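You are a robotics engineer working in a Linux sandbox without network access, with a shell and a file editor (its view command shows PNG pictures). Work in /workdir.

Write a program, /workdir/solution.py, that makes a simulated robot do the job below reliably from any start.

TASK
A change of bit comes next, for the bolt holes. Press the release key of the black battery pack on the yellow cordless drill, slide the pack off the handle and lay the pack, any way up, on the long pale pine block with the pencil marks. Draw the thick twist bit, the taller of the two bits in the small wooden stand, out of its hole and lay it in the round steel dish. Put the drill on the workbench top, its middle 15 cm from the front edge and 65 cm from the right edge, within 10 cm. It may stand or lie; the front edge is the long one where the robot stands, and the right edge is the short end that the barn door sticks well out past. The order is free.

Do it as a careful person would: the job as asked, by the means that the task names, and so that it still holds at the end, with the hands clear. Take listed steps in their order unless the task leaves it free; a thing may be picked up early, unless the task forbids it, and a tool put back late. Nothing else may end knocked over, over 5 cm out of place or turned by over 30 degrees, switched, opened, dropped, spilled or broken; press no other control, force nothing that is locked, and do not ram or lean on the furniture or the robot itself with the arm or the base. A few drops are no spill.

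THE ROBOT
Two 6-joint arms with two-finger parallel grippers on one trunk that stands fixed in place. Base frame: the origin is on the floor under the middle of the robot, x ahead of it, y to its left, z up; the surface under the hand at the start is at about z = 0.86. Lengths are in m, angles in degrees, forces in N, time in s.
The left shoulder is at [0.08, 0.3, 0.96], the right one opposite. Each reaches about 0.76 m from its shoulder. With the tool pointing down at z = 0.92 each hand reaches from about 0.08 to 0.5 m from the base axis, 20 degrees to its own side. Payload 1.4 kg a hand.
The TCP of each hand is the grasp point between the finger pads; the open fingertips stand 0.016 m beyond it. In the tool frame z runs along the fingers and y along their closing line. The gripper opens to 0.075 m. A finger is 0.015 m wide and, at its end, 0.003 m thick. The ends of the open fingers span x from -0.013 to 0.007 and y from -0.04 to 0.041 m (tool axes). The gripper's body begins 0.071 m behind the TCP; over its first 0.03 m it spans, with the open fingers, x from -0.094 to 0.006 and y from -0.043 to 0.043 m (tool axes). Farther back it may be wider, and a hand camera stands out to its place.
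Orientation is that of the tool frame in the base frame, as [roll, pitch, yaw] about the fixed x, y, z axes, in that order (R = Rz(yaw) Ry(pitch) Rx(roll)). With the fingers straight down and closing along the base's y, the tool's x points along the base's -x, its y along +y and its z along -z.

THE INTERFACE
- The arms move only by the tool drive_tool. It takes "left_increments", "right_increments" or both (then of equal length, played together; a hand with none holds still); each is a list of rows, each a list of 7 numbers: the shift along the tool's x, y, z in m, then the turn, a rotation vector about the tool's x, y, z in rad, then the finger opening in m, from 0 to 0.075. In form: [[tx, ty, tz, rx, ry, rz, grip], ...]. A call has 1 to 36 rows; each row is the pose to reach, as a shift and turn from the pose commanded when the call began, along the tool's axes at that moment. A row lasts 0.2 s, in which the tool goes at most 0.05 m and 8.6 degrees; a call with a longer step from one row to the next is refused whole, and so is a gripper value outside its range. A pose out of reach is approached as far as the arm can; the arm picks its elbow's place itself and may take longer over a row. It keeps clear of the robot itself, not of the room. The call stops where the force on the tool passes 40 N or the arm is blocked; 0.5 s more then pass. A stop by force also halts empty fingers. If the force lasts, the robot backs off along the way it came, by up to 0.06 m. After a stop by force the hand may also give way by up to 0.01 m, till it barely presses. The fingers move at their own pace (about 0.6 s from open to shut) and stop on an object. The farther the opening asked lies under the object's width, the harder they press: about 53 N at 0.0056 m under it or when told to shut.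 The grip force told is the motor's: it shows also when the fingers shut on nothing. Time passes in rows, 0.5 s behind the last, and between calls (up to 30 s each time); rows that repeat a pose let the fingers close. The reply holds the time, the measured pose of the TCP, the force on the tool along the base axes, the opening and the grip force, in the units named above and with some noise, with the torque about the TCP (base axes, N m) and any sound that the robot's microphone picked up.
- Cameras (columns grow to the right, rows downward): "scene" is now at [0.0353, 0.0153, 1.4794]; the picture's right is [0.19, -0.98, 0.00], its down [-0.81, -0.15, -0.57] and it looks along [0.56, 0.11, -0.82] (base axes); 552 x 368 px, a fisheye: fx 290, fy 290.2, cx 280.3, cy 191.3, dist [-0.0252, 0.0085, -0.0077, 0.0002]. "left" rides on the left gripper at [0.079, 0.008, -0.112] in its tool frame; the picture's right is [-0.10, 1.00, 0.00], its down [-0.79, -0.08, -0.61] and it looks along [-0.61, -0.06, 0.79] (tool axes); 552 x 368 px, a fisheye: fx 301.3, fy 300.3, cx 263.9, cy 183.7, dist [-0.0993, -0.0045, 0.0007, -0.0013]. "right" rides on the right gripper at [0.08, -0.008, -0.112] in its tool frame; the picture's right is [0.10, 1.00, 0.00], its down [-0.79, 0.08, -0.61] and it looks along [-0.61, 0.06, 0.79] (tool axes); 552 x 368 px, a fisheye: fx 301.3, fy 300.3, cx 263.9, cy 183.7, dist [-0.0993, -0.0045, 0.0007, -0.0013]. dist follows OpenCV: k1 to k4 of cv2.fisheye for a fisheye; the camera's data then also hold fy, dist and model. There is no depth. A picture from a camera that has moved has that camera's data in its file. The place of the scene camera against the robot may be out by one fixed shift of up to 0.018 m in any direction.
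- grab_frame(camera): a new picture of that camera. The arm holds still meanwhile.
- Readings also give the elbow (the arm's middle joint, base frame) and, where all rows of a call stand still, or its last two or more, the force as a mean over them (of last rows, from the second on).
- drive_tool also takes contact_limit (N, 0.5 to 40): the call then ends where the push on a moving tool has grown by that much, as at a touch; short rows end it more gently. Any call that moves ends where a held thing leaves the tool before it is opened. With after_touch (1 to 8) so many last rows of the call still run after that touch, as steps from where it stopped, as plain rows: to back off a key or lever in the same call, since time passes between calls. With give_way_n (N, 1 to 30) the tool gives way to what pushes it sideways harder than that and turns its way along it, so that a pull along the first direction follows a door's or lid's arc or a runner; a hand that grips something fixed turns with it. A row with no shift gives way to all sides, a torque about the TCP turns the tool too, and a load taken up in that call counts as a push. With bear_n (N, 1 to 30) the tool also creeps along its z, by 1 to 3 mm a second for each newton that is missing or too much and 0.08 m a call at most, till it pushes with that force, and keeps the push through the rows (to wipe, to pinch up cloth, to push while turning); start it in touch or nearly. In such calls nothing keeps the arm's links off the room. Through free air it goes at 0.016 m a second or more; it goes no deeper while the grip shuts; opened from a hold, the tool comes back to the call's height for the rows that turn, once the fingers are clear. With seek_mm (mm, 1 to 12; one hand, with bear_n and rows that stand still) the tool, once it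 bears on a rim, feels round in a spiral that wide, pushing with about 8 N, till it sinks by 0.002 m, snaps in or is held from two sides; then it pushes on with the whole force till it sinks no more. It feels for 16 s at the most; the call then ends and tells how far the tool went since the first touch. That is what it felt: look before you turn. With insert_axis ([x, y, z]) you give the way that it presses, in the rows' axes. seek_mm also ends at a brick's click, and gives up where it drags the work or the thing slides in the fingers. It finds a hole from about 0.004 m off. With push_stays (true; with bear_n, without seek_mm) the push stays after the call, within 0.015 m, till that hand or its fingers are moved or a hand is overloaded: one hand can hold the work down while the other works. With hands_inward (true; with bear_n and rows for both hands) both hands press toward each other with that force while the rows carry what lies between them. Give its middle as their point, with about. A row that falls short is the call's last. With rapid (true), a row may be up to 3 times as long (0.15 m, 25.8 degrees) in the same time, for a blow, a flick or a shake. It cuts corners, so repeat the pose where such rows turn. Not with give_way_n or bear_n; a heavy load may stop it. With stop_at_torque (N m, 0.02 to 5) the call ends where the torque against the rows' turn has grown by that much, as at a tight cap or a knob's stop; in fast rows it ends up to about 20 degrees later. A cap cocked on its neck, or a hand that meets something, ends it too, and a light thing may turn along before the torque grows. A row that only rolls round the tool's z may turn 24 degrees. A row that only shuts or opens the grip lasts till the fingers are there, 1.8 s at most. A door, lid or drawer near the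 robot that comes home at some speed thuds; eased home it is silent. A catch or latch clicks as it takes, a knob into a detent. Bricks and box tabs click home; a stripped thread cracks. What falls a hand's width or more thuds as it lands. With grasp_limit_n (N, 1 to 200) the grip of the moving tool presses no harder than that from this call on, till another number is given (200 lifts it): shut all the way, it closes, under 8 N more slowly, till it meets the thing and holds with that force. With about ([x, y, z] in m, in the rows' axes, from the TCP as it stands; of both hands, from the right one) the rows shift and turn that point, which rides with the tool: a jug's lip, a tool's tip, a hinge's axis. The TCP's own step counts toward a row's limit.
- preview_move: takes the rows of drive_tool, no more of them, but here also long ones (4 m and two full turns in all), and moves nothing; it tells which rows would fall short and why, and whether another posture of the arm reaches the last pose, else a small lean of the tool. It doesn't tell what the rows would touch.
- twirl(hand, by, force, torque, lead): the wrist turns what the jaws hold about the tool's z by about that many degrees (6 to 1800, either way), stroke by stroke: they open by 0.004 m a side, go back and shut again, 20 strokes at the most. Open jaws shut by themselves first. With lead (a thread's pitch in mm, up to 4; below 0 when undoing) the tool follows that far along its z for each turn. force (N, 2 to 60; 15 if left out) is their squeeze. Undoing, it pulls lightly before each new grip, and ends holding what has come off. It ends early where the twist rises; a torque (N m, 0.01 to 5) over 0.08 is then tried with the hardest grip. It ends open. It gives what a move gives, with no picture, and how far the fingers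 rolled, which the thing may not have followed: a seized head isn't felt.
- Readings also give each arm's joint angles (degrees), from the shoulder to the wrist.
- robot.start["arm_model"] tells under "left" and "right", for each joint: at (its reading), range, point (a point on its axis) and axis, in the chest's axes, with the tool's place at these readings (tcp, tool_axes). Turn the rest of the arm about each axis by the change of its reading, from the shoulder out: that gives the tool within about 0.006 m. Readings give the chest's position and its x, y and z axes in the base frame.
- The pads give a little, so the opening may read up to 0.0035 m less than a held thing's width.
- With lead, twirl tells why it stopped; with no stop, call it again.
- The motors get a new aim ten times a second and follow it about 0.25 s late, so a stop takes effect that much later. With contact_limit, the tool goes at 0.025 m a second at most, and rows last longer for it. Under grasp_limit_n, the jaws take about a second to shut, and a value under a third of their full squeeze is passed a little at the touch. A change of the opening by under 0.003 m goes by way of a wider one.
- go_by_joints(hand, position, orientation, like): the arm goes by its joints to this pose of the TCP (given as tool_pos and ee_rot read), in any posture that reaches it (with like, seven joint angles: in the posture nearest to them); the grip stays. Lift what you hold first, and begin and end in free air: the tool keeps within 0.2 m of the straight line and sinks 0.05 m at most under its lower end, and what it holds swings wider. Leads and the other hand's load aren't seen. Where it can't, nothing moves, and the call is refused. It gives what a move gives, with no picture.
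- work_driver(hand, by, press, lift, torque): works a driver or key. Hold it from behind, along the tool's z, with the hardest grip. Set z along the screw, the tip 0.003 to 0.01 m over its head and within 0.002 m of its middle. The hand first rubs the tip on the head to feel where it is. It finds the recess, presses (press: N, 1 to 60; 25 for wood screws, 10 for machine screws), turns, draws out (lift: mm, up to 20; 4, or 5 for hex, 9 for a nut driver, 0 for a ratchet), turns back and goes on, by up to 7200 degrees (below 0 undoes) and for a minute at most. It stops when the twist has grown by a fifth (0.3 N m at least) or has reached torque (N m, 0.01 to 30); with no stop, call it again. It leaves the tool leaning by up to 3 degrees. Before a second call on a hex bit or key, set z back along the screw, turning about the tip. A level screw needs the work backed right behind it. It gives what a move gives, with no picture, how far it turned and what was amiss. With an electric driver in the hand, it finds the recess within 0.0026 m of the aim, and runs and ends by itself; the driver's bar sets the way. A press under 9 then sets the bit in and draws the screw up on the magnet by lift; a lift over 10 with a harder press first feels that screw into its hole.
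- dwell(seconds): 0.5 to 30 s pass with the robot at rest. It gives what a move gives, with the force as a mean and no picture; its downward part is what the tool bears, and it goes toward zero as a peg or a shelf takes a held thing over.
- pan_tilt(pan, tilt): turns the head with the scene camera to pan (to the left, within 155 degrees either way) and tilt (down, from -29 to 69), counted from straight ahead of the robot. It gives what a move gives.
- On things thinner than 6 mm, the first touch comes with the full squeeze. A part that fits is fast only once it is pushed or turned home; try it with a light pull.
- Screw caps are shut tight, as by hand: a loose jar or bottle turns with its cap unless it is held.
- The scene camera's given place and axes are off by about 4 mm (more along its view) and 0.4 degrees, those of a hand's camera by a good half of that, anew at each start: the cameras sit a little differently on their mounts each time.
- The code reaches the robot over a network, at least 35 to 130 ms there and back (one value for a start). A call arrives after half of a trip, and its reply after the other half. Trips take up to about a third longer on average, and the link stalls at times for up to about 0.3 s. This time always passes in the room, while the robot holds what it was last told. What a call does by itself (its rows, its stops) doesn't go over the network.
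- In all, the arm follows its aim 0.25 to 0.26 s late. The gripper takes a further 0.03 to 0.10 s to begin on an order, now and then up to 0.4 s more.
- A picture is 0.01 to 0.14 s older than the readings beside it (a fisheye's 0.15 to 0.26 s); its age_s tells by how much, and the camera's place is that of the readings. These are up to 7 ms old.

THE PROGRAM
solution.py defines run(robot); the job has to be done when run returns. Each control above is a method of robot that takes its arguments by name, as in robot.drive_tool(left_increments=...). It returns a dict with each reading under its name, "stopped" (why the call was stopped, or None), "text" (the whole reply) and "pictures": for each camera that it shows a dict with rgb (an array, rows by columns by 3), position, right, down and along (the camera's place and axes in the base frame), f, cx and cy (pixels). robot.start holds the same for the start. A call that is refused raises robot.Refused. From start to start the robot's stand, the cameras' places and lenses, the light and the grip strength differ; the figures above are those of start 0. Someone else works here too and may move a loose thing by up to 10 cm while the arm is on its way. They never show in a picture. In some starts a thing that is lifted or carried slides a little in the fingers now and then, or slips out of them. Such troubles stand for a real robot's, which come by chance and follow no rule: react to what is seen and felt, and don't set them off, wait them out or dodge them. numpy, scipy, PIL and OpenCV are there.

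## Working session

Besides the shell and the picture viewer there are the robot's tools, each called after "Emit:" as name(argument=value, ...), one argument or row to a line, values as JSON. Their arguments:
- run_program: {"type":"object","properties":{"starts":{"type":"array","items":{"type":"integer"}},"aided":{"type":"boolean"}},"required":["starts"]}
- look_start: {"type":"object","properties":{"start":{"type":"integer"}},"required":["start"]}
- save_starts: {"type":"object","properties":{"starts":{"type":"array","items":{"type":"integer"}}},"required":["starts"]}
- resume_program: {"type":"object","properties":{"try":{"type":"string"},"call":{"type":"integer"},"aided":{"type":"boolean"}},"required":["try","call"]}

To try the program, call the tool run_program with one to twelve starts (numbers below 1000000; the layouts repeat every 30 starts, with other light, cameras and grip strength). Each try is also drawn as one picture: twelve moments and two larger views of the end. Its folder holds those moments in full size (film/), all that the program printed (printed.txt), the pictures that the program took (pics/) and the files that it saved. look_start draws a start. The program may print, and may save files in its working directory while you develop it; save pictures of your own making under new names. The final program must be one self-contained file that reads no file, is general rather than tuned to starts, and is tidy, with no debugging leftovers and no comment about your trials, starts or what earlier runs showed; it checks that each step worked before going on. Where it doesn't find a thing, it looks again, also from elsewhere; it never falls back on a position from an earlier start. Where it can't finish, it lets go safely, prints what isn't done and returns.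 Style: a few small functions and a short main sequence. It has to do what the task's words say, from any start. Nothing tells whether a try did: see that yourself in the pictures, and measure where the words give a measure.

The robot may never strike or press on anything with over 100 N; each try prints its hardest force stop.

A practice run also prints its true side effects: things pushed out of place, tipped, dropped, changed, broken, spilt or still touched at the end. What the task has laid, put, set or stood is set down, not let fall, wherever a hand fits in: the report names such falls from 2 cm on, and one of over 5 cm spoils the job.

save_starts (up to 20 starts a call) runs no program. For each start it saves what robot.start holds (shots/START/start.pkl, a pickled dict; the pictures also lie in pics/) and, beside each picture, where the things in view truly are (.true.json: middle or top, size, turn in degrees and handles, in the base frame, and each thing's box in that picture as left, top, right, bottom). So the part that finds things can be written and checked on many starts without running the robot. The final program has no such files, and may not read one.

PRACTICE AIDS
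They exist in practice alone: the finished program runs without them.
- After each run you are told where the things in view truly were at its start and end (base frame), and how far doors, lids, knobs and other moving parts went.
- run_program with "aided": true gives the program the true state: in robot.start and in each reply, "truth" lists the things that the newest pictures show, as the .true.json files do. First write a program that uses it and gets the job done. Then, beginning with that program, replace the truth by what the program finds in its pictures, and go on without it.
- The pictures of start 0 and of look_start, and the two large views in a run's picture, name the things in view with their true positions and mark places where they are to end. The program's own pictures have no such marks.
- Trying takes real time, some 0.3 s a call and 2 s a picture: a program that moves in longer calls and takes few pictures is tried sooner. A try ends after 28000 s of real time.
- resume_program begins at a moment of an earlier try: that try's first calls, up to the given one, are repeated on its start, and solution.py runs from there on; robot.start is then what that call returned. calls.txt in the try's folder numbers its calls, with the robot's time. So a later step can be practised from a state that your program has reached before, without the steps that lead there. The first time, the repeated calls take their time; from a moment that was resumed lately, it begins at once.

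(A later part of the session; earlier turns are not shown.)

Emit:
run_program(
  starts=[1012,1013,1014,1015,1016,1017,1018,1019,1020,1021],
)

```text
start 1012: the program ran to its end; ended at 273 s after 139 calls; force stops 0; side effects: none; picture: runs/041_start1012/film.png
truly, at the start (base frame, m): cordless drill middle [0.72, 0.075, 0.918], turned -180.0 degrees; black battery pack middle [0.72, 0.199, 0.924], turned -180.0 degrees; pine test block middle [0.51, 0.34, 0.879], turned -90.0 degrees; 3/8 inch twist bit middle [0.58, -0.112, 0.933], turned 180.0 degrees; steel parts dish middle [0.535, -0.309, 0.88], turned 180.0 degrees; workbench top top [0.695, 0.34, 0.86], turned -180.0 degrees; bit stand middle [0.58, -0.16, 0.877], turned -90.0 degrees; 1/8 inch pilot bit middle [0.58, -0.16, 0.915], turned 180.0 degrees; hex bolt middle [0.682, -0.338, 0.888], turned -163.0 degrees; hex bolt middle [0.702, -0.273, 0.866], turned -109.0 degrees; hex bolt middle [0.703, -0.221, 0.866], turned 83.0 degrees; hex bolt middle [0.702, -0.154, 0.866], turned -143.0 degrees; hex nut middle [0.738, -0.332, 0.864], turned 180.0 degrees; hex nut middle [0.751, -0.244, 0.864], turned -134.0 degrees; hex nut middle [0.768, -0.269, 0.864], turned -157.0 degrees; flat washer middle [0.786, -0.322, 0.861], turned -169.0 degrees
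truly, at the end (base frame, m): cordless drill middle [0.521, 0.071, 0.918], turned 169.0 degrees; black battery pack middle [0.498, 0.328, 0.954], turned 169.0 degrees; pine test block middle [0.51, 0.34, 0.879], turned -90.0 degrees; 3/8 inch twist bit middle [0.537, -0.304, 0.886], turned -142.0 degrees; steel parts dish middle [0.535, -0.313, 0.88], turned 180.0 degrees; workbench top top [0.695, 0.34, 0.86], turned -180.0 degrees; black battery pack release key middle [0.493, 0.305, 0.999], turned to -0.0 degrees (shut 0.0, open 9.0)
truly, parts that move: black battery pack release key turns from 0 (shut) to 9 (open) degrees: -0 at the start, -0 to 9 on the way, -0 at the end; drill gear slider slides from 0 (shut) to 12 (open) mm: -0 at the start, -0 to -0 on the way, -0 at the end; drill clutch collar turns from 0 (shut) to 240 (open) degrees: 0 at the start, 0 to 0 on the way, 0 at the end; drill chuck turns from 0 (shut) to 360 (open) degrees: 0 at the start, 0 to 0 on the way, -0 at the end; chuck sleeve turns from 0 (shut) to 180 (open) degrees: 0 at the start, 0 to 0 on the way, 0 at the end; drill direction switch slides from -5 (shut) to 5 (open) mm: 5 at the start, 5 to 5 on the way, 5 at the end; drill trigger slides from 0 (shut) to 9 (open) mm: -0 at the start, -0 to -0 on the way, -0 at the end
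All done.

start 1013: the program ran to its end; ended at 269 s after 134 calls; force stops 0; side effects: none; picture: runs/041_start1013/film.png
truly, at the start (base frame, m): cordless drill middle [0.62, -0.025, 0.918], turned -180.0 degrees; black battery pack middle [0.62, 0.099, 0.924], turned -180.0 degrees; pine test block middle [0.41, 0.24, 0.879], turned -90.0 degrees; 3/8 inch twist bit middle [0.48, -0.212, 0.933], turned 180.0 degrees; steel parts dish middle [0.435, -0.409, 0.88], turned 180.0 degrees; workbench top top [0.595, 0.24, 0.86], turned -180.0 degrees; bit stand middle [0.48, -0.26, 0.877], turned -90.0 degrees; 9/16 inch spanner middle [0.665, 0.395, 0.864], turned -172.0 degrees; hex bolt middle [0.603, -0.321, 0.866], turned 83.0 degrees; hex bolt middle [0.602, -0.254, 0.866], turned -143.0 degrees; hex bolt middle [0.582, -0.438, 0.888], turned -163.0 degrees; hex bolt middle [0.602, -0.373, 0.866], turned -109.0 degrees; hex nut middle [0.651, -0.344, 0.864], turned -134.0 degrees; lag screw middle [0.718, 0.327, 0.866], turned -93.0 degrees; drill gear slider middle [0.62, -0.133, 0.916], slid to -0.0 (shut 0.0, open 0.012); lag screw middle [0.718, 0.297, 0.866], turned -91.0 degrees
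truly, at the end (base frame, m): cordless drill middle [0.459, -0.064, 0.918], turned 155.0 degrees; black battery pack middle [0.412, 0.236, 0.954], turned 150.0 degrees; pine test block middle [0.41, 0.24, 0.879], turned -90.0 degrees; 3/8 inch twist bit middle [0.434, -0.411, 0.89], turned 121.0 degrees; steel parts dish middle [0.437, -0.408, 0.88], turned -179.0 degrees; workbench top top [0.595, 0.24, 0.86], turned -180.0 degrees; black battery pack release key middle [0.401, 0.215, 0.999], turned to -0.0 degrees (shut 0.0, open 9.0); 1/8 inch pilot bit middle [0.478, -0.262, 0.915], turned -178.0 degrees; safety goggles middle [0.42, 0.84, 0.897], turned -80.0 degrees; bit stand middle [0.478, -0.263, 0.877], turned -89.0 degrees; hex bolt middle [0.582, -0.438, 0.888], turned -163.0 degrees
truly, parts that move: drill gear slider slides from 0 (shut) to 12 (open) mm: -0 at the start, -0 to -0 on the way, -0 at the end; black battery pack release key turns from 0 (shut) to 9 (open) degrees: -0 at the start, -0 to 9 on the way, -0 at the end; drill clutch collar turns from 0 (shut) to 240 (open) degrees: 0 at the start, 0 to 0 on the way, 0 at the end; drill chuck turns from 0 (shut) to 360 (open) degrees: 0 at the start, 0 to 0 on the way, -0 at the end; chuck sleeve turns from 0 (shut) to 180 (open) degrees: 0 at the start, 0 to 0 on the way, 0 at the end; drill direction switch slides from -5 (shut) to 5 (open) mm: 5 at the start, 5 to 5 on the way, 5 at the end; drill trigger slides from 0 (shut) to 9 (open) mm: -0 at the start, -0 to -0 on the way, -0 at the end
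All done.

start 1014: the program ran to its end; ended at 280 s after 141 calls; force stops 0; side effects: none; picture: runs/041_start1014/film.png
truly, at the start (base frame, m): cordless drill middle [0.62, -0.025, 0.918], turned -180.0 degrees; black battery pack middle [0.62, 0.099, 0.924], turned -180.0 degrees; pine test block middle [0.41, 0.24, 0.879], turned -90.0 degrees; 3/8 inch twist bit middle [0.48, -0.212, 0.933], turned 180.0 degrees; steel parts dish middle [0.435, -0.409, 0.88], turned 180.0 degrees; workbench top top [0.595, 0.24, 0.86], turned -180.0 degrees; bit stand middle [0.48, -0.26, 0.877], turned -90.0 degrees; 9/16 inch spanner middle [0.665, 0.395, 0.864], turned -172.0 degrees; hex bolt middle [0.603, -0.321, 0.866], turned 83.0 degrees; hex bolt middle [0.602, -0.254, 0.866], turned -143.0 degrees; hex bolt middle [0.602, -0.373, 0.866], turned -109.0 degrees; hex bolt middle [0.582, -0.438, 0.888], turned -163.0 degrees; hex nut middle [0.651, -0.344, 0.864], turned -134.0 degrees; drill gear slider middle [0.62, -0.133, 0.916], slid to -0.0 (shut 0.0, open 0.012); lag screw middle [0.718, 0.327, 0.866], turned -93.0 degrees; lag screw middle [0.718, 0.297, 0.866], turned -91.0 degrees
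truly, at the end (base frame, m): cordless drill middle [0.459, -0.052, 0.918], turned 161.0 degrees; black battery pack middle [0.403, 0.235, 0.954], turned 165.0 degrees; pine test block middle [0.41, 0.24, 0.879], turned -90.0 degrees; 3/8 inch twist bit middle [0.438, -0.411, 0.893], turned 173.0 degrees; steel parts dish middle [0.435, -0.407, 0.88], turned -180.0 degrees; workbench top top [0.595, 0.24, 0.86], turned -180.0 degrees; black battery pack release key middle [0.397, 0.212, 0.999], turned to -0.0 degrees (shut 0.0, open 9.0); 1/8 inch pilot bit middle [0.479, -0.26, 0.915], turned -179.0 degrees; safety goggles middle [0.42, 0.84, 0.897], turned -80.0 degrees; bit stand middle [0.479, -0.26, 0.877], turned -89.0 degrees; hex bolt middle [0.582, -0.438, 0.888], turned -163.0 degrees; chuck sleeve middle [0.435, -0.121, 1.031], turned to 0.0 degrees (shut 0.0, open 180.0); drill chuck middle [0.435, -0.121, 1.03], turned to 0.0 degrees (shut 0.0, open 360.0); 35 mm Forstner bit middle [0.435, -0.121, 1.074], turned 161.0 degrees; drill clutch collar middle [0.435, -0.121, 0.991], turned to 0.0 degrees (shut 0.0, open 240.0)
truly, parts that move: drill gear slider slides from 0 (shut) to 12 (open) mm: -0 at the start, -0 to -0 on the way, -0 at the end; drill clutch collar turns from 0 (shut) to 240 (open) degrees: 0 at the start, 0 to 0 on the way, 0 at the end; black battery pack release key turns from 0 (shut) to 9 (open) degrees: -0 at the start, -0 to 9 on the way, -0 at the end; chuck sleeve turns from 0 (shut) to 180 (open) degrees: 0 at the start, 0 to 0 on the way, 0 at the end; drill chuck turns from 0 (shut) to 360 (open) degrees: 0 at the start, 0 to 0 on the way, 0 at the end; drill direction switch slides from -5 (shut) to 5 (open) mm: 5 at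 the start, 5 to 5 on the way, 5 at the end; drill trigger slides from 0 (shut) to 9 (open) mm: -0 at the start, -0 to -0 on the way, -0 at the end
All done.

start 1015: the program ran to its end; ended at 286 s after 156 calls; force stops 0; side effects: none; picture: runs/041_start1015/film.png
truly, at the start (base frame, m): cordless drill middle [0.72, 0.075, 0.918], turned -180.0 degrees; black battery pack middle [0.72, 0.199, 0.924], turned -180.0 degrees; pine test block middle [0.51, 0.34, 0.879], turned -90.0 degrees; 3/8 inch twist bit middle [0.58, -0.112, 0.933], turned 180.0 degrees; steel parts dish middle [0.535, -0.309, 0.88], turned 180.0 degrees; workbench top top [0.695, 0.34, 0.86], turned -180.0 degrees; bit stand middle [0.58, -0.16, 0.877], turned -90.0 degrees; 1/8 inch pilot bit middle [0.58, -0.16, 0.915], turned 180.0 degrees; hex bolt middle [0.682, -0.338, 0.888], turned -163.0 degrees; hex bolt middle [0.702, -0.273, 0.866], turned -109.0 degrees; hex bolt middle [0.703, -0.221, 0.866], turned 83.0 degrees; hex bolt middle [0.702, -0.154, 0.866], turned -143.0 degrees; hex nut middle [0.738, -0.332, 0.864], turned 180.0 degrees; hex nut middle [0.751, -0.244, 0.864], turned -134.0 degrees; hex nut middle [0.768, -0.269, 0.864], turned -157.0 degrees; flat washer middle [0.786, -0.322, 0.861], turned -169.0 degrees
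truly, at the end (base frame, m): cordless drill middle [0.543, 0.074, 0.918], turned 165.0 degrees; black battery pack middle [0.498, 0.328, 0.954], turned 165.0 degrees; pine test block middle [0.51, 0.34, 0.879], turned -90.0 degrees; 3/8 inch twist bit middle [0.536, -0.309, 0.893], turned 157.0 degrees; steel parts dish middle [0.535, -0.306, 0.88], turned 177.0 degrees; workbench top top [0.695, 0.34, 0.86], turned -180.0 degrees; black battery pack release key middle [0.492, 0.305, 0.999], turned to -0.0 degrees (shut 0.0, open 9.0)
truly, parts that move: black battery pack release key turns from 0 (shut) to 9 (open) degrees: -0 at the start, -0 to 9 on the way, -0 at the end; drill clutch collar turns from 0 (shut) to 240 (open) degrees: 0 at the start, 0 to 0 on the way, 0 at the end; drill gear slider slides from 0 (shut) to 12 (open) mm: -0 at the start, -0 to -0 on the way, -0 at the end; drill chuck turns from 0 (shut) to 360 (open) degrees: 0 at the start, 0 to 0 on the way, 0 at the end; chuck sleeve turns from 0 (shut) to 180 (open) degrees: 0 at the start, 0 to 0 on the way, 0 at the end; drill direction switch slides from -5 (shut) to 5 (open) mm: 5 at the start, 5 to 5 on the way, 5 at the end; drill trigger slides from 0 (shut) to 9 (open) mm: -0 at the start, -0 to -0 on the way, -0 at the end
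Setback: the bit stand is not where it was
All done.

start 1016: the program ran to its end; ended at 267 s after 137 calls; force stops 0; side effects: none; picture: runs/041_start1016/film.png
truly, at the start (base frame, m): cordless drill middle [0.72, 0.075, 0.918], turned -180.0 degrees; black battery pack middle [0.72, 0.199, 0.924], turned -180.0 degrees; pine test block middle [0.51, 0.34, 0.879], turned -90.0 degrees; 3/8 inch twist bit middle [0.58, -0.112, 0.933], turned 180.0 degrees; steel parts dish middle [0.535, -0.309, 0.88], turned 180.0 degrees; workbench top top [0.695, 0.34, 0.86], turned -180.0 degrees; bit stand middle [0.58, -0.16, 0.877], turned -90.0 degrees; 1/8 inch pilot bit middle [0.58, -0.16, 0.915], turned 180.0 degrees; hex bolt middle [0.682, -0.338, 0.888], turned -163.0 degrees; hex bolt middle [0.703, -0.221, 0.866], turned 83.0 degrees; hex bolt middle [0.702, -0.154, 0.866], turned -143.0 degrees; hex nut middle [0.738, -0.332, 0.864], turned 180.0 degrees; hex nut middle [0.751, -0.244, 0.864], turned -134.0 degrees; hex nut middle [0.768, -0.269, 0.864], turned -157.0 degrees; flat washer middle [0.786, -0.322, 0.861], turned -169.0 degrees; flat washer middle [0.778, -0.211, 0.861], turned -125.0 degrees
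truly, at the end (base frame, m): cordless drill middle [0.542, 0.066, 0.918], turned 171.0 degrees; black battery pack middle [0.491, 0.325, 0.954], turned 168.0 degrees; pine test block middle [0.51, 0.34, 0.879], turned -90.0 degrees; 3/8 inch twist bit middle [0.537, -0.31, 0.893], turned 151.0 degrees; steel parts dish middle [0.535, -0.307, 0.88], turned 177.0 degrees; workbench top top [0.695, 0.34, 0.86], turned -180.0 degrees; black battery pack release key middle [0.486, 0.302, 0.999], turned to -0.0 degrees (shut 0.0, open 9.0)
truly, parts that move: black battery pack release key turns from 0 (shut) to 9 (open) degrees: -0 at the start, -0 to 9 on the way, -0 at the end; drill gear slider slides from 0 (shut) to 12 (open) mm: -0 at the start, -0 to -0 on the way, -0 at the end; drill clutch collar turns from 0 (shut) to 240 (open) degrees: 0 at the start, 0 to 0 on the way, 0 at the end; drill chuck turns from 0 (shut) to 360 (open) degrees: 0 at the start, 0 to 0 on the way, -0 at the end; chuck sleeve turns from 0 (shut) to 180 (open) degrees: 0 at the start, 0 to 0 on the way, 0 at the end; drill direction switch slides from -5 (shut) to 5 (open) mm: 5 at the start, 5 to 5 on the way, 5 at the end; drill trigger slides from 0 (shut) to 9 (open) mm: -0 at the start, -0 to -0 on the way, -0 at the end
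All done.

start 1017: the program ran to its end; ended at 260 s after 138 calls; force stops 0; side effects: none; picture: runs/041_start1017/film.png
truly, at the start (base frame, m): cordless drill middle [0.72, 0.075, 0.918], turned -180.0 degrees; black battery pack middle [0.72, 0.199, 0.924], turned -180.0 degrees; pine test block middle [0.51, 0.34, 0.879], turned -90.0 degrees; 3/8 inch twist bit middle [0.58, -0.112, 0.933], turned 180.0 degrees; steel parts dish middle [0.535, -0.309, 0.88], turned 180.0 degrees; workbench top top [0.695, 0.34, 0.86], turned -180.0 degrees; bit stand middle [0.58, -0.16, 0.877], turned -90.0 degrees; 1/8 inch pilot bit middle [0.58, -0.16, 0.915], turned 180.0 degrees; hex bolt middle [0.682, -0.338, 0.888], turned -163.0 degrees; hex bolt middle [0.702, -0.273, 0.866], turned -109.0 degrees; hex bolt middle [0.703, -0.221, 0.866], turned 83.0 degrees; hex bolt middle [0.702, -0.154, 0.866], turned -143.0 degrees; hex nut middle [0.738, -0.332, 0.864], turned 180.0 degrees; hex nut middle [0.751, -0.244, 0.864], turned -134.0 degrees; flat washer middle [0.786, -0.322, 0.861], turned -169.0 degrees; flat washer middle [0.778, -0.211, 0.861], turned -125.0 degrees
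truly, at the end (base frame, m): cordless drill middle [0.537, 0.069, 0.918], turned 169.0 degrees; black battery pack middle [0.493, 0.325, 0.954], turned 168.0 degrees; pine test block middle [0.51, 0.34, 0.879], turned -90.0 degrees; 3/8 inch twist bit middle [0.535, -0.309, 0.892], turned -152.0 degrees; steel parts dish middle [0.535, -0.314, 0.88], turned 180.0 degrees; workbench top top [0.695, 0.34, 0.86], turned -180.0 degrees; black battery pack release key middle [0.487, 0.302, 0.999], turned to -0.0 degrees (shut 0.0, open 9.0)
truly, parts that move: black battery pack release key turns from 0 (shut) to 9 (open) degrees: -0 at the start, -0 to 9 on the way, -0 at the end; drill gear slider slides from 0 (shut) to 12 (open) mm: -0 at the start, -0 to -0 on the way, -0 at the end; drill clutch collar turns from 0 (shut) to 240 (open) degrees: 0 at the start, 0 to 0 on the way, 0 at the end; drill chuck turns from 0 (shut) to 360 (open) degrees: 0 at the start, 0 to 0 on the way, -0 at the end; chuck sleeve turns from 0 (shut) to 180 (open) degrees: 0 at the start, 0 to 0 on the way, 0 at the end; drill direction switch slides from -5 (shut) to 5 (open) mm: 5 at the start, 5 to 5 on the way, 5 at the end; drill trigger slides from 0 (shut) to 9 (open) mm: -0 at the start, -0 to -0 on the way, -0 at the end
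All done.

start 1018: the program ran to its end; ended at 271 s after 138 calls; force stops 0; side effects: none; picture: runs/041_start1018/film.png
truly, at the start (base frame, m): cordless drill middle [0.62, -0.025, 0.918], turned -180.0 degrees; black battery pack middle [0.62, 0.099, 0.924], turned -180.0 degrees; pine test block middle [0.41, 0.24, 0.879], turned -90.0 degrees; 3/8 inch twist bit middle [0.48, -0.212, 0.933], turned 180.0 degrees; steel parts dish middle [0.435, -0.409, 0.88], turned 180.0 degrees; workbench top top [0.595, 0.24, 0.86], turned -180.0 degrees; bit stand middle [0.48, -0.26, 0.877], turned -90.0 degrees; 9/16 inch spanner middle [0.665, 0.395, 0.864], turned -172.0 degrees; hex bolt middle [0.603, -0.321, 0.866], turned 83.0 degrees; hex bolt middle [0.602, -0.254, 0.866], turned -143.0 degrees; hex bolt middle [0.582, -0.438, 0.888], turned -163.0 degrees; hex bolt middle [0.602, -0.373, 0.866], turned -109.0 degrees; hex nut middle [0.651, -0.344, 0.864], turned -134.0 degrees; lag screw middle [0.718, 0.327, 0.866], turned -93.0 degrees; lag screw middle [0.718, 0.297, 0.866], turned -91.0 degrees; hex nut middle [0.668, -0.369, 0.864], turned -157.0 degrees
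truly, at the end (base frame, m): cordless drill middle [0.465, -0.058, 0.918], turned 156.0 degrees; black battery pack middle [0.406, 0.233, 0.954], turned 151.0 degrees; pine test block middle [0.41, 0.24, 0.879], turned -90.0 degrees; 3/8 inch twist bit middle [0.438, -0.412, 0.893], turned -178.0 degrees; steel parts dish middle [0.435, -0.409, 0.88], turned -180.0 degrees; workbench top top [0.595, 0.24, 0.86], turned -180.0 degrees; black battery pack release key middle [0.394, 0.212, 0.999], turned to -0.0 degrees (shut 0.0, open 9.0); 1/8 inch pilot bit middle [0.479, -0.26, 0.915], turned -179.0 degrees; bit stand middle [0.479, -0.26, 0.877], turned -89.0 degrees; safety goggles middle [0.42, 0.84, 0.897], turned -80.0 degrees; hex bolt middle [0.582, -0.438, 0.888], turned -163.0 degrees
truly, parts that move: drill clutch collar turns from 0 (shut) to 240 (open) degrees: 0 at the start, 0 to 0 on the way, 0 at the end; black battery pack release key turns from 0 (shut) to 9 (open) degrees: -0 at the start, -0 to 9 on the way, -0 at the end; drill chuck turns from 0 (shut) to 360 (open) degrees: 0 at the start, 0 to 0 on the way, -0 at the end; chuck sleeve turns from 0 (shut) to 180 (open) degrees: 0 at the start, 0 to 0 on the way, 0 at the end; drill direction switch slides from -5 (shut) to 5 (open) mm: 5 at the start, 5 to 5 on the way, 5 at the end; drill trigger slides from 0 (shut) to 9 (open) mm: -0 at the start, -0 to -0 on the way, -0 at the end; drill gear slider slides from 0 (shut) to 12 (open) mm: -0 at the start, -0 to -0 on the way, -0 at the end
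All done.

start 1019: the program ran to its end; ended at 286 s after 144 calls; force stops 0; side effects: none; picture: runs/041_start1019/film.png
truly, at the start (base frame, m): cordless drill middle [0.62, -0.025, 0.918], turned -180.0 degrees; black battery pack middle [0.62, 0.099, 0.924], turned -180.0 degrees; pine test block middle [0.41, 0.24, 0.879], turned -90.0 degrees; 3/8 inch twist bit middle [0.48, -0.212, 0.933], turned 180.0 degrees; steel parts dish middle [0.435, -0.409, 0.88], turned 180.0 degrees; workbench top top [0.595, 0.24, 0.86], turned -180.0 degrees; bit stand middle [0.48, -0.26, 0.877], turned -90.0 degrees; 9/16 inch spanner middle [0.665, 0.395, 0.864], turned -172.0 degrees; hex bolt middle [0.603, -0.321, 0.866], turned 83.0 degrees; hex bolt middle [0.602, -0.254, 0.866], turned -143.0 degrees; hex bolt middle [0.582, -0.438, 0.888], turned -163.0 degrees; hex bolt middle [0.602, -0.373, 0.866], turned -109.0 degrees; hex nut middle [0.651, -0.344, 0.864], turned -134.0 degrees; drill gear slider middle [0.62, -0.133, 0.916], slid to -0.0 (shut 0.0, open 0.012); lag screw middle [0.718, 0.327, 0.866], turned -93.0 degrees; hex nut middle [0.638, -0.432, 0.864], turned 180.0 degrees
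truly, at the end (base frame, m): cordless drill middle [0.461, -0.055, 0.918], turned 154.0 degrees; black battery pack middle [0.396, 0.237, 0.954], turned 150.0 degrees; pine test block middle [0.41, 0.24, 0.879], turned -90.0 degrees; 3/8 inch twist bit middle [0.434, -0.416, 0.889], turned 68.0 degrees; steel parts dish middle [0.435, -0.411, 0.88], turned 176.0 degrees; workbench top top [0.595, 0.24, 0.86], turned -180.0 degrees; black battery pack release key middle [0.385, 0.217, 0.999], turned to -0.0 degrees (shut 0.0, open 9.0); 1/8 inch pilot bit middle [0.479, -0.259, 0.915], turned -179.0 degrees; bit stand middle [0.479, -0.259, 0.877], turned -89.0 degrees; hex bolt middle [0.582, -0.438, 0.888], turned -163.0 degrees; safety goggles middle [0.42, 0.84, 0.897], turned -80.0 degrees; chuck sleeve middle [0.428, -0.12, 1.031], turned to 0.0 degrees (shut 0.0, open 180.0); drill chuck middle [0.428, -0.12, 1.03], turned to 0.0 degrees (shut 0.0, open 360.0); 35 mm Forstner bit middle [0.428, -0.12, 1.074], turned 154.0 degrees
truly, parts that move: drill gear slider slides from 0 (shut) to 12 (open) mm: -0 at the start, -0 to -0 on the way, -0 at the end; black battery pack release key turns from 0 (shut) to 9 (open) degrees: -0 at the start, -0 to 9 on the way, -0 at the end; drill clutch collar turns from 0 (shut) to 240 (open) degrees: 0 at the start, 0 to 0 on the way, 0 at the end; drill chuck turns from 0 (shut) to 360 (open) degrees: 0 at the start, 0 to 0 on the way, 0 at the end; chuck sleeve turns from 0 (shut) to 180 (open) degrees: 0 at the start, 0 to 0 on the way, 0 at the end; drill direction switch slides from -5 (shut) to 5 (open) mm: 5 at the start, 5 to 5 on the way, 5 at the end; drill trigger slides from 0 (shut) to 9 (open) mm: -0 at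 the start, -0 to -0 on the way, -0 at the end
All done.

start 1020: the program ran to its end; ended at 258 s after 139 calls; force stops 0; side effects: none; picture: runs/041_start1020/film.png
truly, at the start (base frame, m): cordless drill middle [0.72, 0.125, 0.918], turned -180.0 degrees; black battery pack middle [0.72, 0.249, 0.924], turned -180.0 degrees; pine test block middle [0.51, 0.39, 0.879], turned -90.0 degrees; 3/8 inch twist bit middle [0.58, -0.062, 0.933], turned 180.0 degrees; steel parts dish middle [0.535, -0.259, 0.88], turned 180.0 degrees; workbench top top [0.695, 0.39, 0.86], turned -180.0 degrees; bit stand middle [0.58, -0.11, 0.877], turned -90.0 degrees; 1/8 inch pilot bit middle [0.58, -0.11, 0.915], turned 180.0 degrees; hex bolt middle [0.682, -0.288, 0.888], turned -163.0 degrees; hex bolt middle [0.702, -0.223, 0.866], turned -109.0 degrees; hex bolt middle [0.703, -0.171, 0.866], turned 83.0 degrees; hex nut middle [0.738, -0.282, 0.864], turned 180.0 degrees; hex bolt middle [0.702, -0.104, 0.866], turned -143.0 degrees; hex nut middle [0.751, -0.194, 0.864], turned -134.0 degrees; flat washer middle [0.778, -0.161, 0.861], turned -125.0 degrees; hex nut middle [0.774, -0.122, 0.864], turned -111.0 degrees
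truly, at the end (base frame, m): cordless drill middle [0.542, 0.114, 0.918], turned 173.0 degrees; black battery pack middle [0.495, 0.378, 0.954], turned 168.0 degrees; pine test block middle [0.51, 0.39, 0.879], turned -90.0 degrees; 3/8 inch twist bit middle [0.537, -0.26, 0.893], turned 168.0 degrees; steel parts dish middle [0.535, -0.256, 0.88], turned 179.0 degrees; workbench top top [0.695, 0.39, 0.86], turned -180.0 degrees; black battery pack release key middle [0.49, 0.355, 0.999], turned to -0.0 degrees (shut 0.0, open 9.0)
truly, parts that move: black battery pack release key turns from 0 (shut) to 9 (open) degrees: -0 at the start, -0 to 9 on the way, -0 at the end; drill gear slider slides from 0 (shut) to 12 (open) mm: -0 at the start, -0 to -0 on the way, -0 at the end; drill clutch collar turns from 0 (shut) to 240 (open) degrees: 0 at the start, 0 to 0 on the way, 0 at the end; drill chuck turns from 0 (shut) to 360 (open) degrees: 0 at the start, 0 to 0 on the way, 0 at the end; chuck sleeve turns from 0 (shut) to 180 (open) degrees: 0 at the start, 0 to 0 on the way, 0 at the end; drill direction switch slides from -5 (shut) to 5 (open) mm: 5 at the start, 5 to 5 on the way, 5 at the end; drill trigger slides from 0 (shut) to 9 (open) mm: -0 at the start, -0 to -0 on the way, -0 at the end
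All done.

start 1021: the program ran to its end; ended at 271 s after 141 calls; force stops 0; side effects: none; picture: runs/041_start1021/film.png
truly, at the start (base frame, m): cordless drill middle [0.67, 0.075, 0.918], turned -180.0 degrees; black battery pack middle [0.67, 0.199, 0.924], turned -180.0 degrees; pine test block middle [0.46, 0.34, 0.879], turned -90.0 degrees; 3/8 inch twist bit middle [0.53, -0.112, 0.933], turned 180.0 degrees; steel parts dish middle [0.485, -0.309, 0.88], turned 180.0 degrees; workbench top top [0.645, 0.34, 0.86], turned -180.0 degrees; bit stand middle [0.53, -0.16, 0.877], turned -90.0 degrees; 1/8 inch pilot bit middle [0.53, -0.16, 0.915], turned 180.0 degrees; black battery pack release key middle [0.67, 0.177, 0.97], turned to -0.0 degrees (shut 0.0, open 9.0); hex bolt middle [0.632, -0.338, 0.888], turned -163.0 degrees; drill trigger middle [0.67, 0.062, 0.935], slid to -0.0 (shut 0.0, open 0.009); drill direction switch middle [0.665, 0.039, 0.923], slid to 0.005 (shut -0.005, open 0.005); hex bolt middle [0.652, -0.273, 0.866], turned -109.0 degrees; hex bolt middle [0.653, -0.221, 0.866], turned 83.0 degrees; drill clutch collar middle [0.67, 0.003, 0.992], turned to 0.0 degrees (shut 0.0, open 240.0); hex bolt middle [0.652, -0.154, 0.866], turned -143.0 degrees
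truly, at the end (base frame, m): cordless drill middle [0.511, 0.065, 0.918], turned 165.0 degrees; black battery pack middle [0.47, 0.349, 0.954], turned 166.0 degrees; pine test block middle [0.46, 0.34, 0.879], turned -90.0 degrees; 3/8 inch twist bit middle [0.486, -0.313, 0.889], turned 151.0 degrees; steel parts dish middle [0.485, -0.308, 0.88], turned -180.0 degrees; workbench top top [0.645, 0.34, 0.86], turned -180.0 degrees; black battery pack release key middle [0.464, 0.326, 0.999], turned to -0.0 degrees (shut 0.0, open 9.0)
truly, parts that move: black battery pack release key turns from 0 (shut) to 9 (open) degrees: -0 at the start, -0 to 9 on the way, -0 at the end; drill trigger slides from 0 (shut) to 9 (open) mm: -0 at the start, -0 to -0 on the way, -0 at the end; drill direction switch slides from -5 (shut) to 5 (open) mm: 5 at the start, 5 to 5 on the way, 5 at the end; drill clutch collar turns from 0 (shut) to 240 (open) degrees: 0 at the start, 0 to 0 on the way, 0 at the end; drill gear slider slides from 0 (shut) to 12 (open) mm: -0 at the start, -0 to -0 on the way, -0 at the end; drill chuck turns from 0 (shut) to 360 (open) degrees: 0 at the start, 0 to 0 on the way, -0 at the end; chuck sleeve turns from 0 (shut) to 180 (open) degrees: 0 at the start, 0 to 0 on the way, 0 at the end
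All done.
```

```bash
cd /workdir && cat dev/mk.sh && dev/mk.sh final && wc -l solution.py && grep -n "print\|note(\|dev\b" solution.py; python -m pyflakes solution.py 2>&1 | head
```

```text
#!/bin/bash
# mk.sh ['DEV dict'] | final
cd /workdir
if [ "$1" = final ]; then python3 - <<'PY'
import glob,re
s='\n\n\n'.join(open(f).read().strip('\n') for f in sorted(glob.glob('src/[a-y]_*.py')))+'\n'
open('solution.py','w').write(''.join(l for l in s.splitlines(True) if not l.rstrip().endswith('# dev')))
PY
else (for f in src/[a-y]_*.py src/z_dev.py; do cat $f; echo; done; echo "DEV.update(${1:-dict()})") > solution.py; fi
python3 -c "import ast;ast.parse(open('solution.py').read())"
1405 solution.py
1386:        print(f"Setback: {why}")
1405:    print("Not done: " + "; ".join(amiss for amiss, _ in jobs) if jobs else "All done.")
python3.13: No module named pyflakes
```

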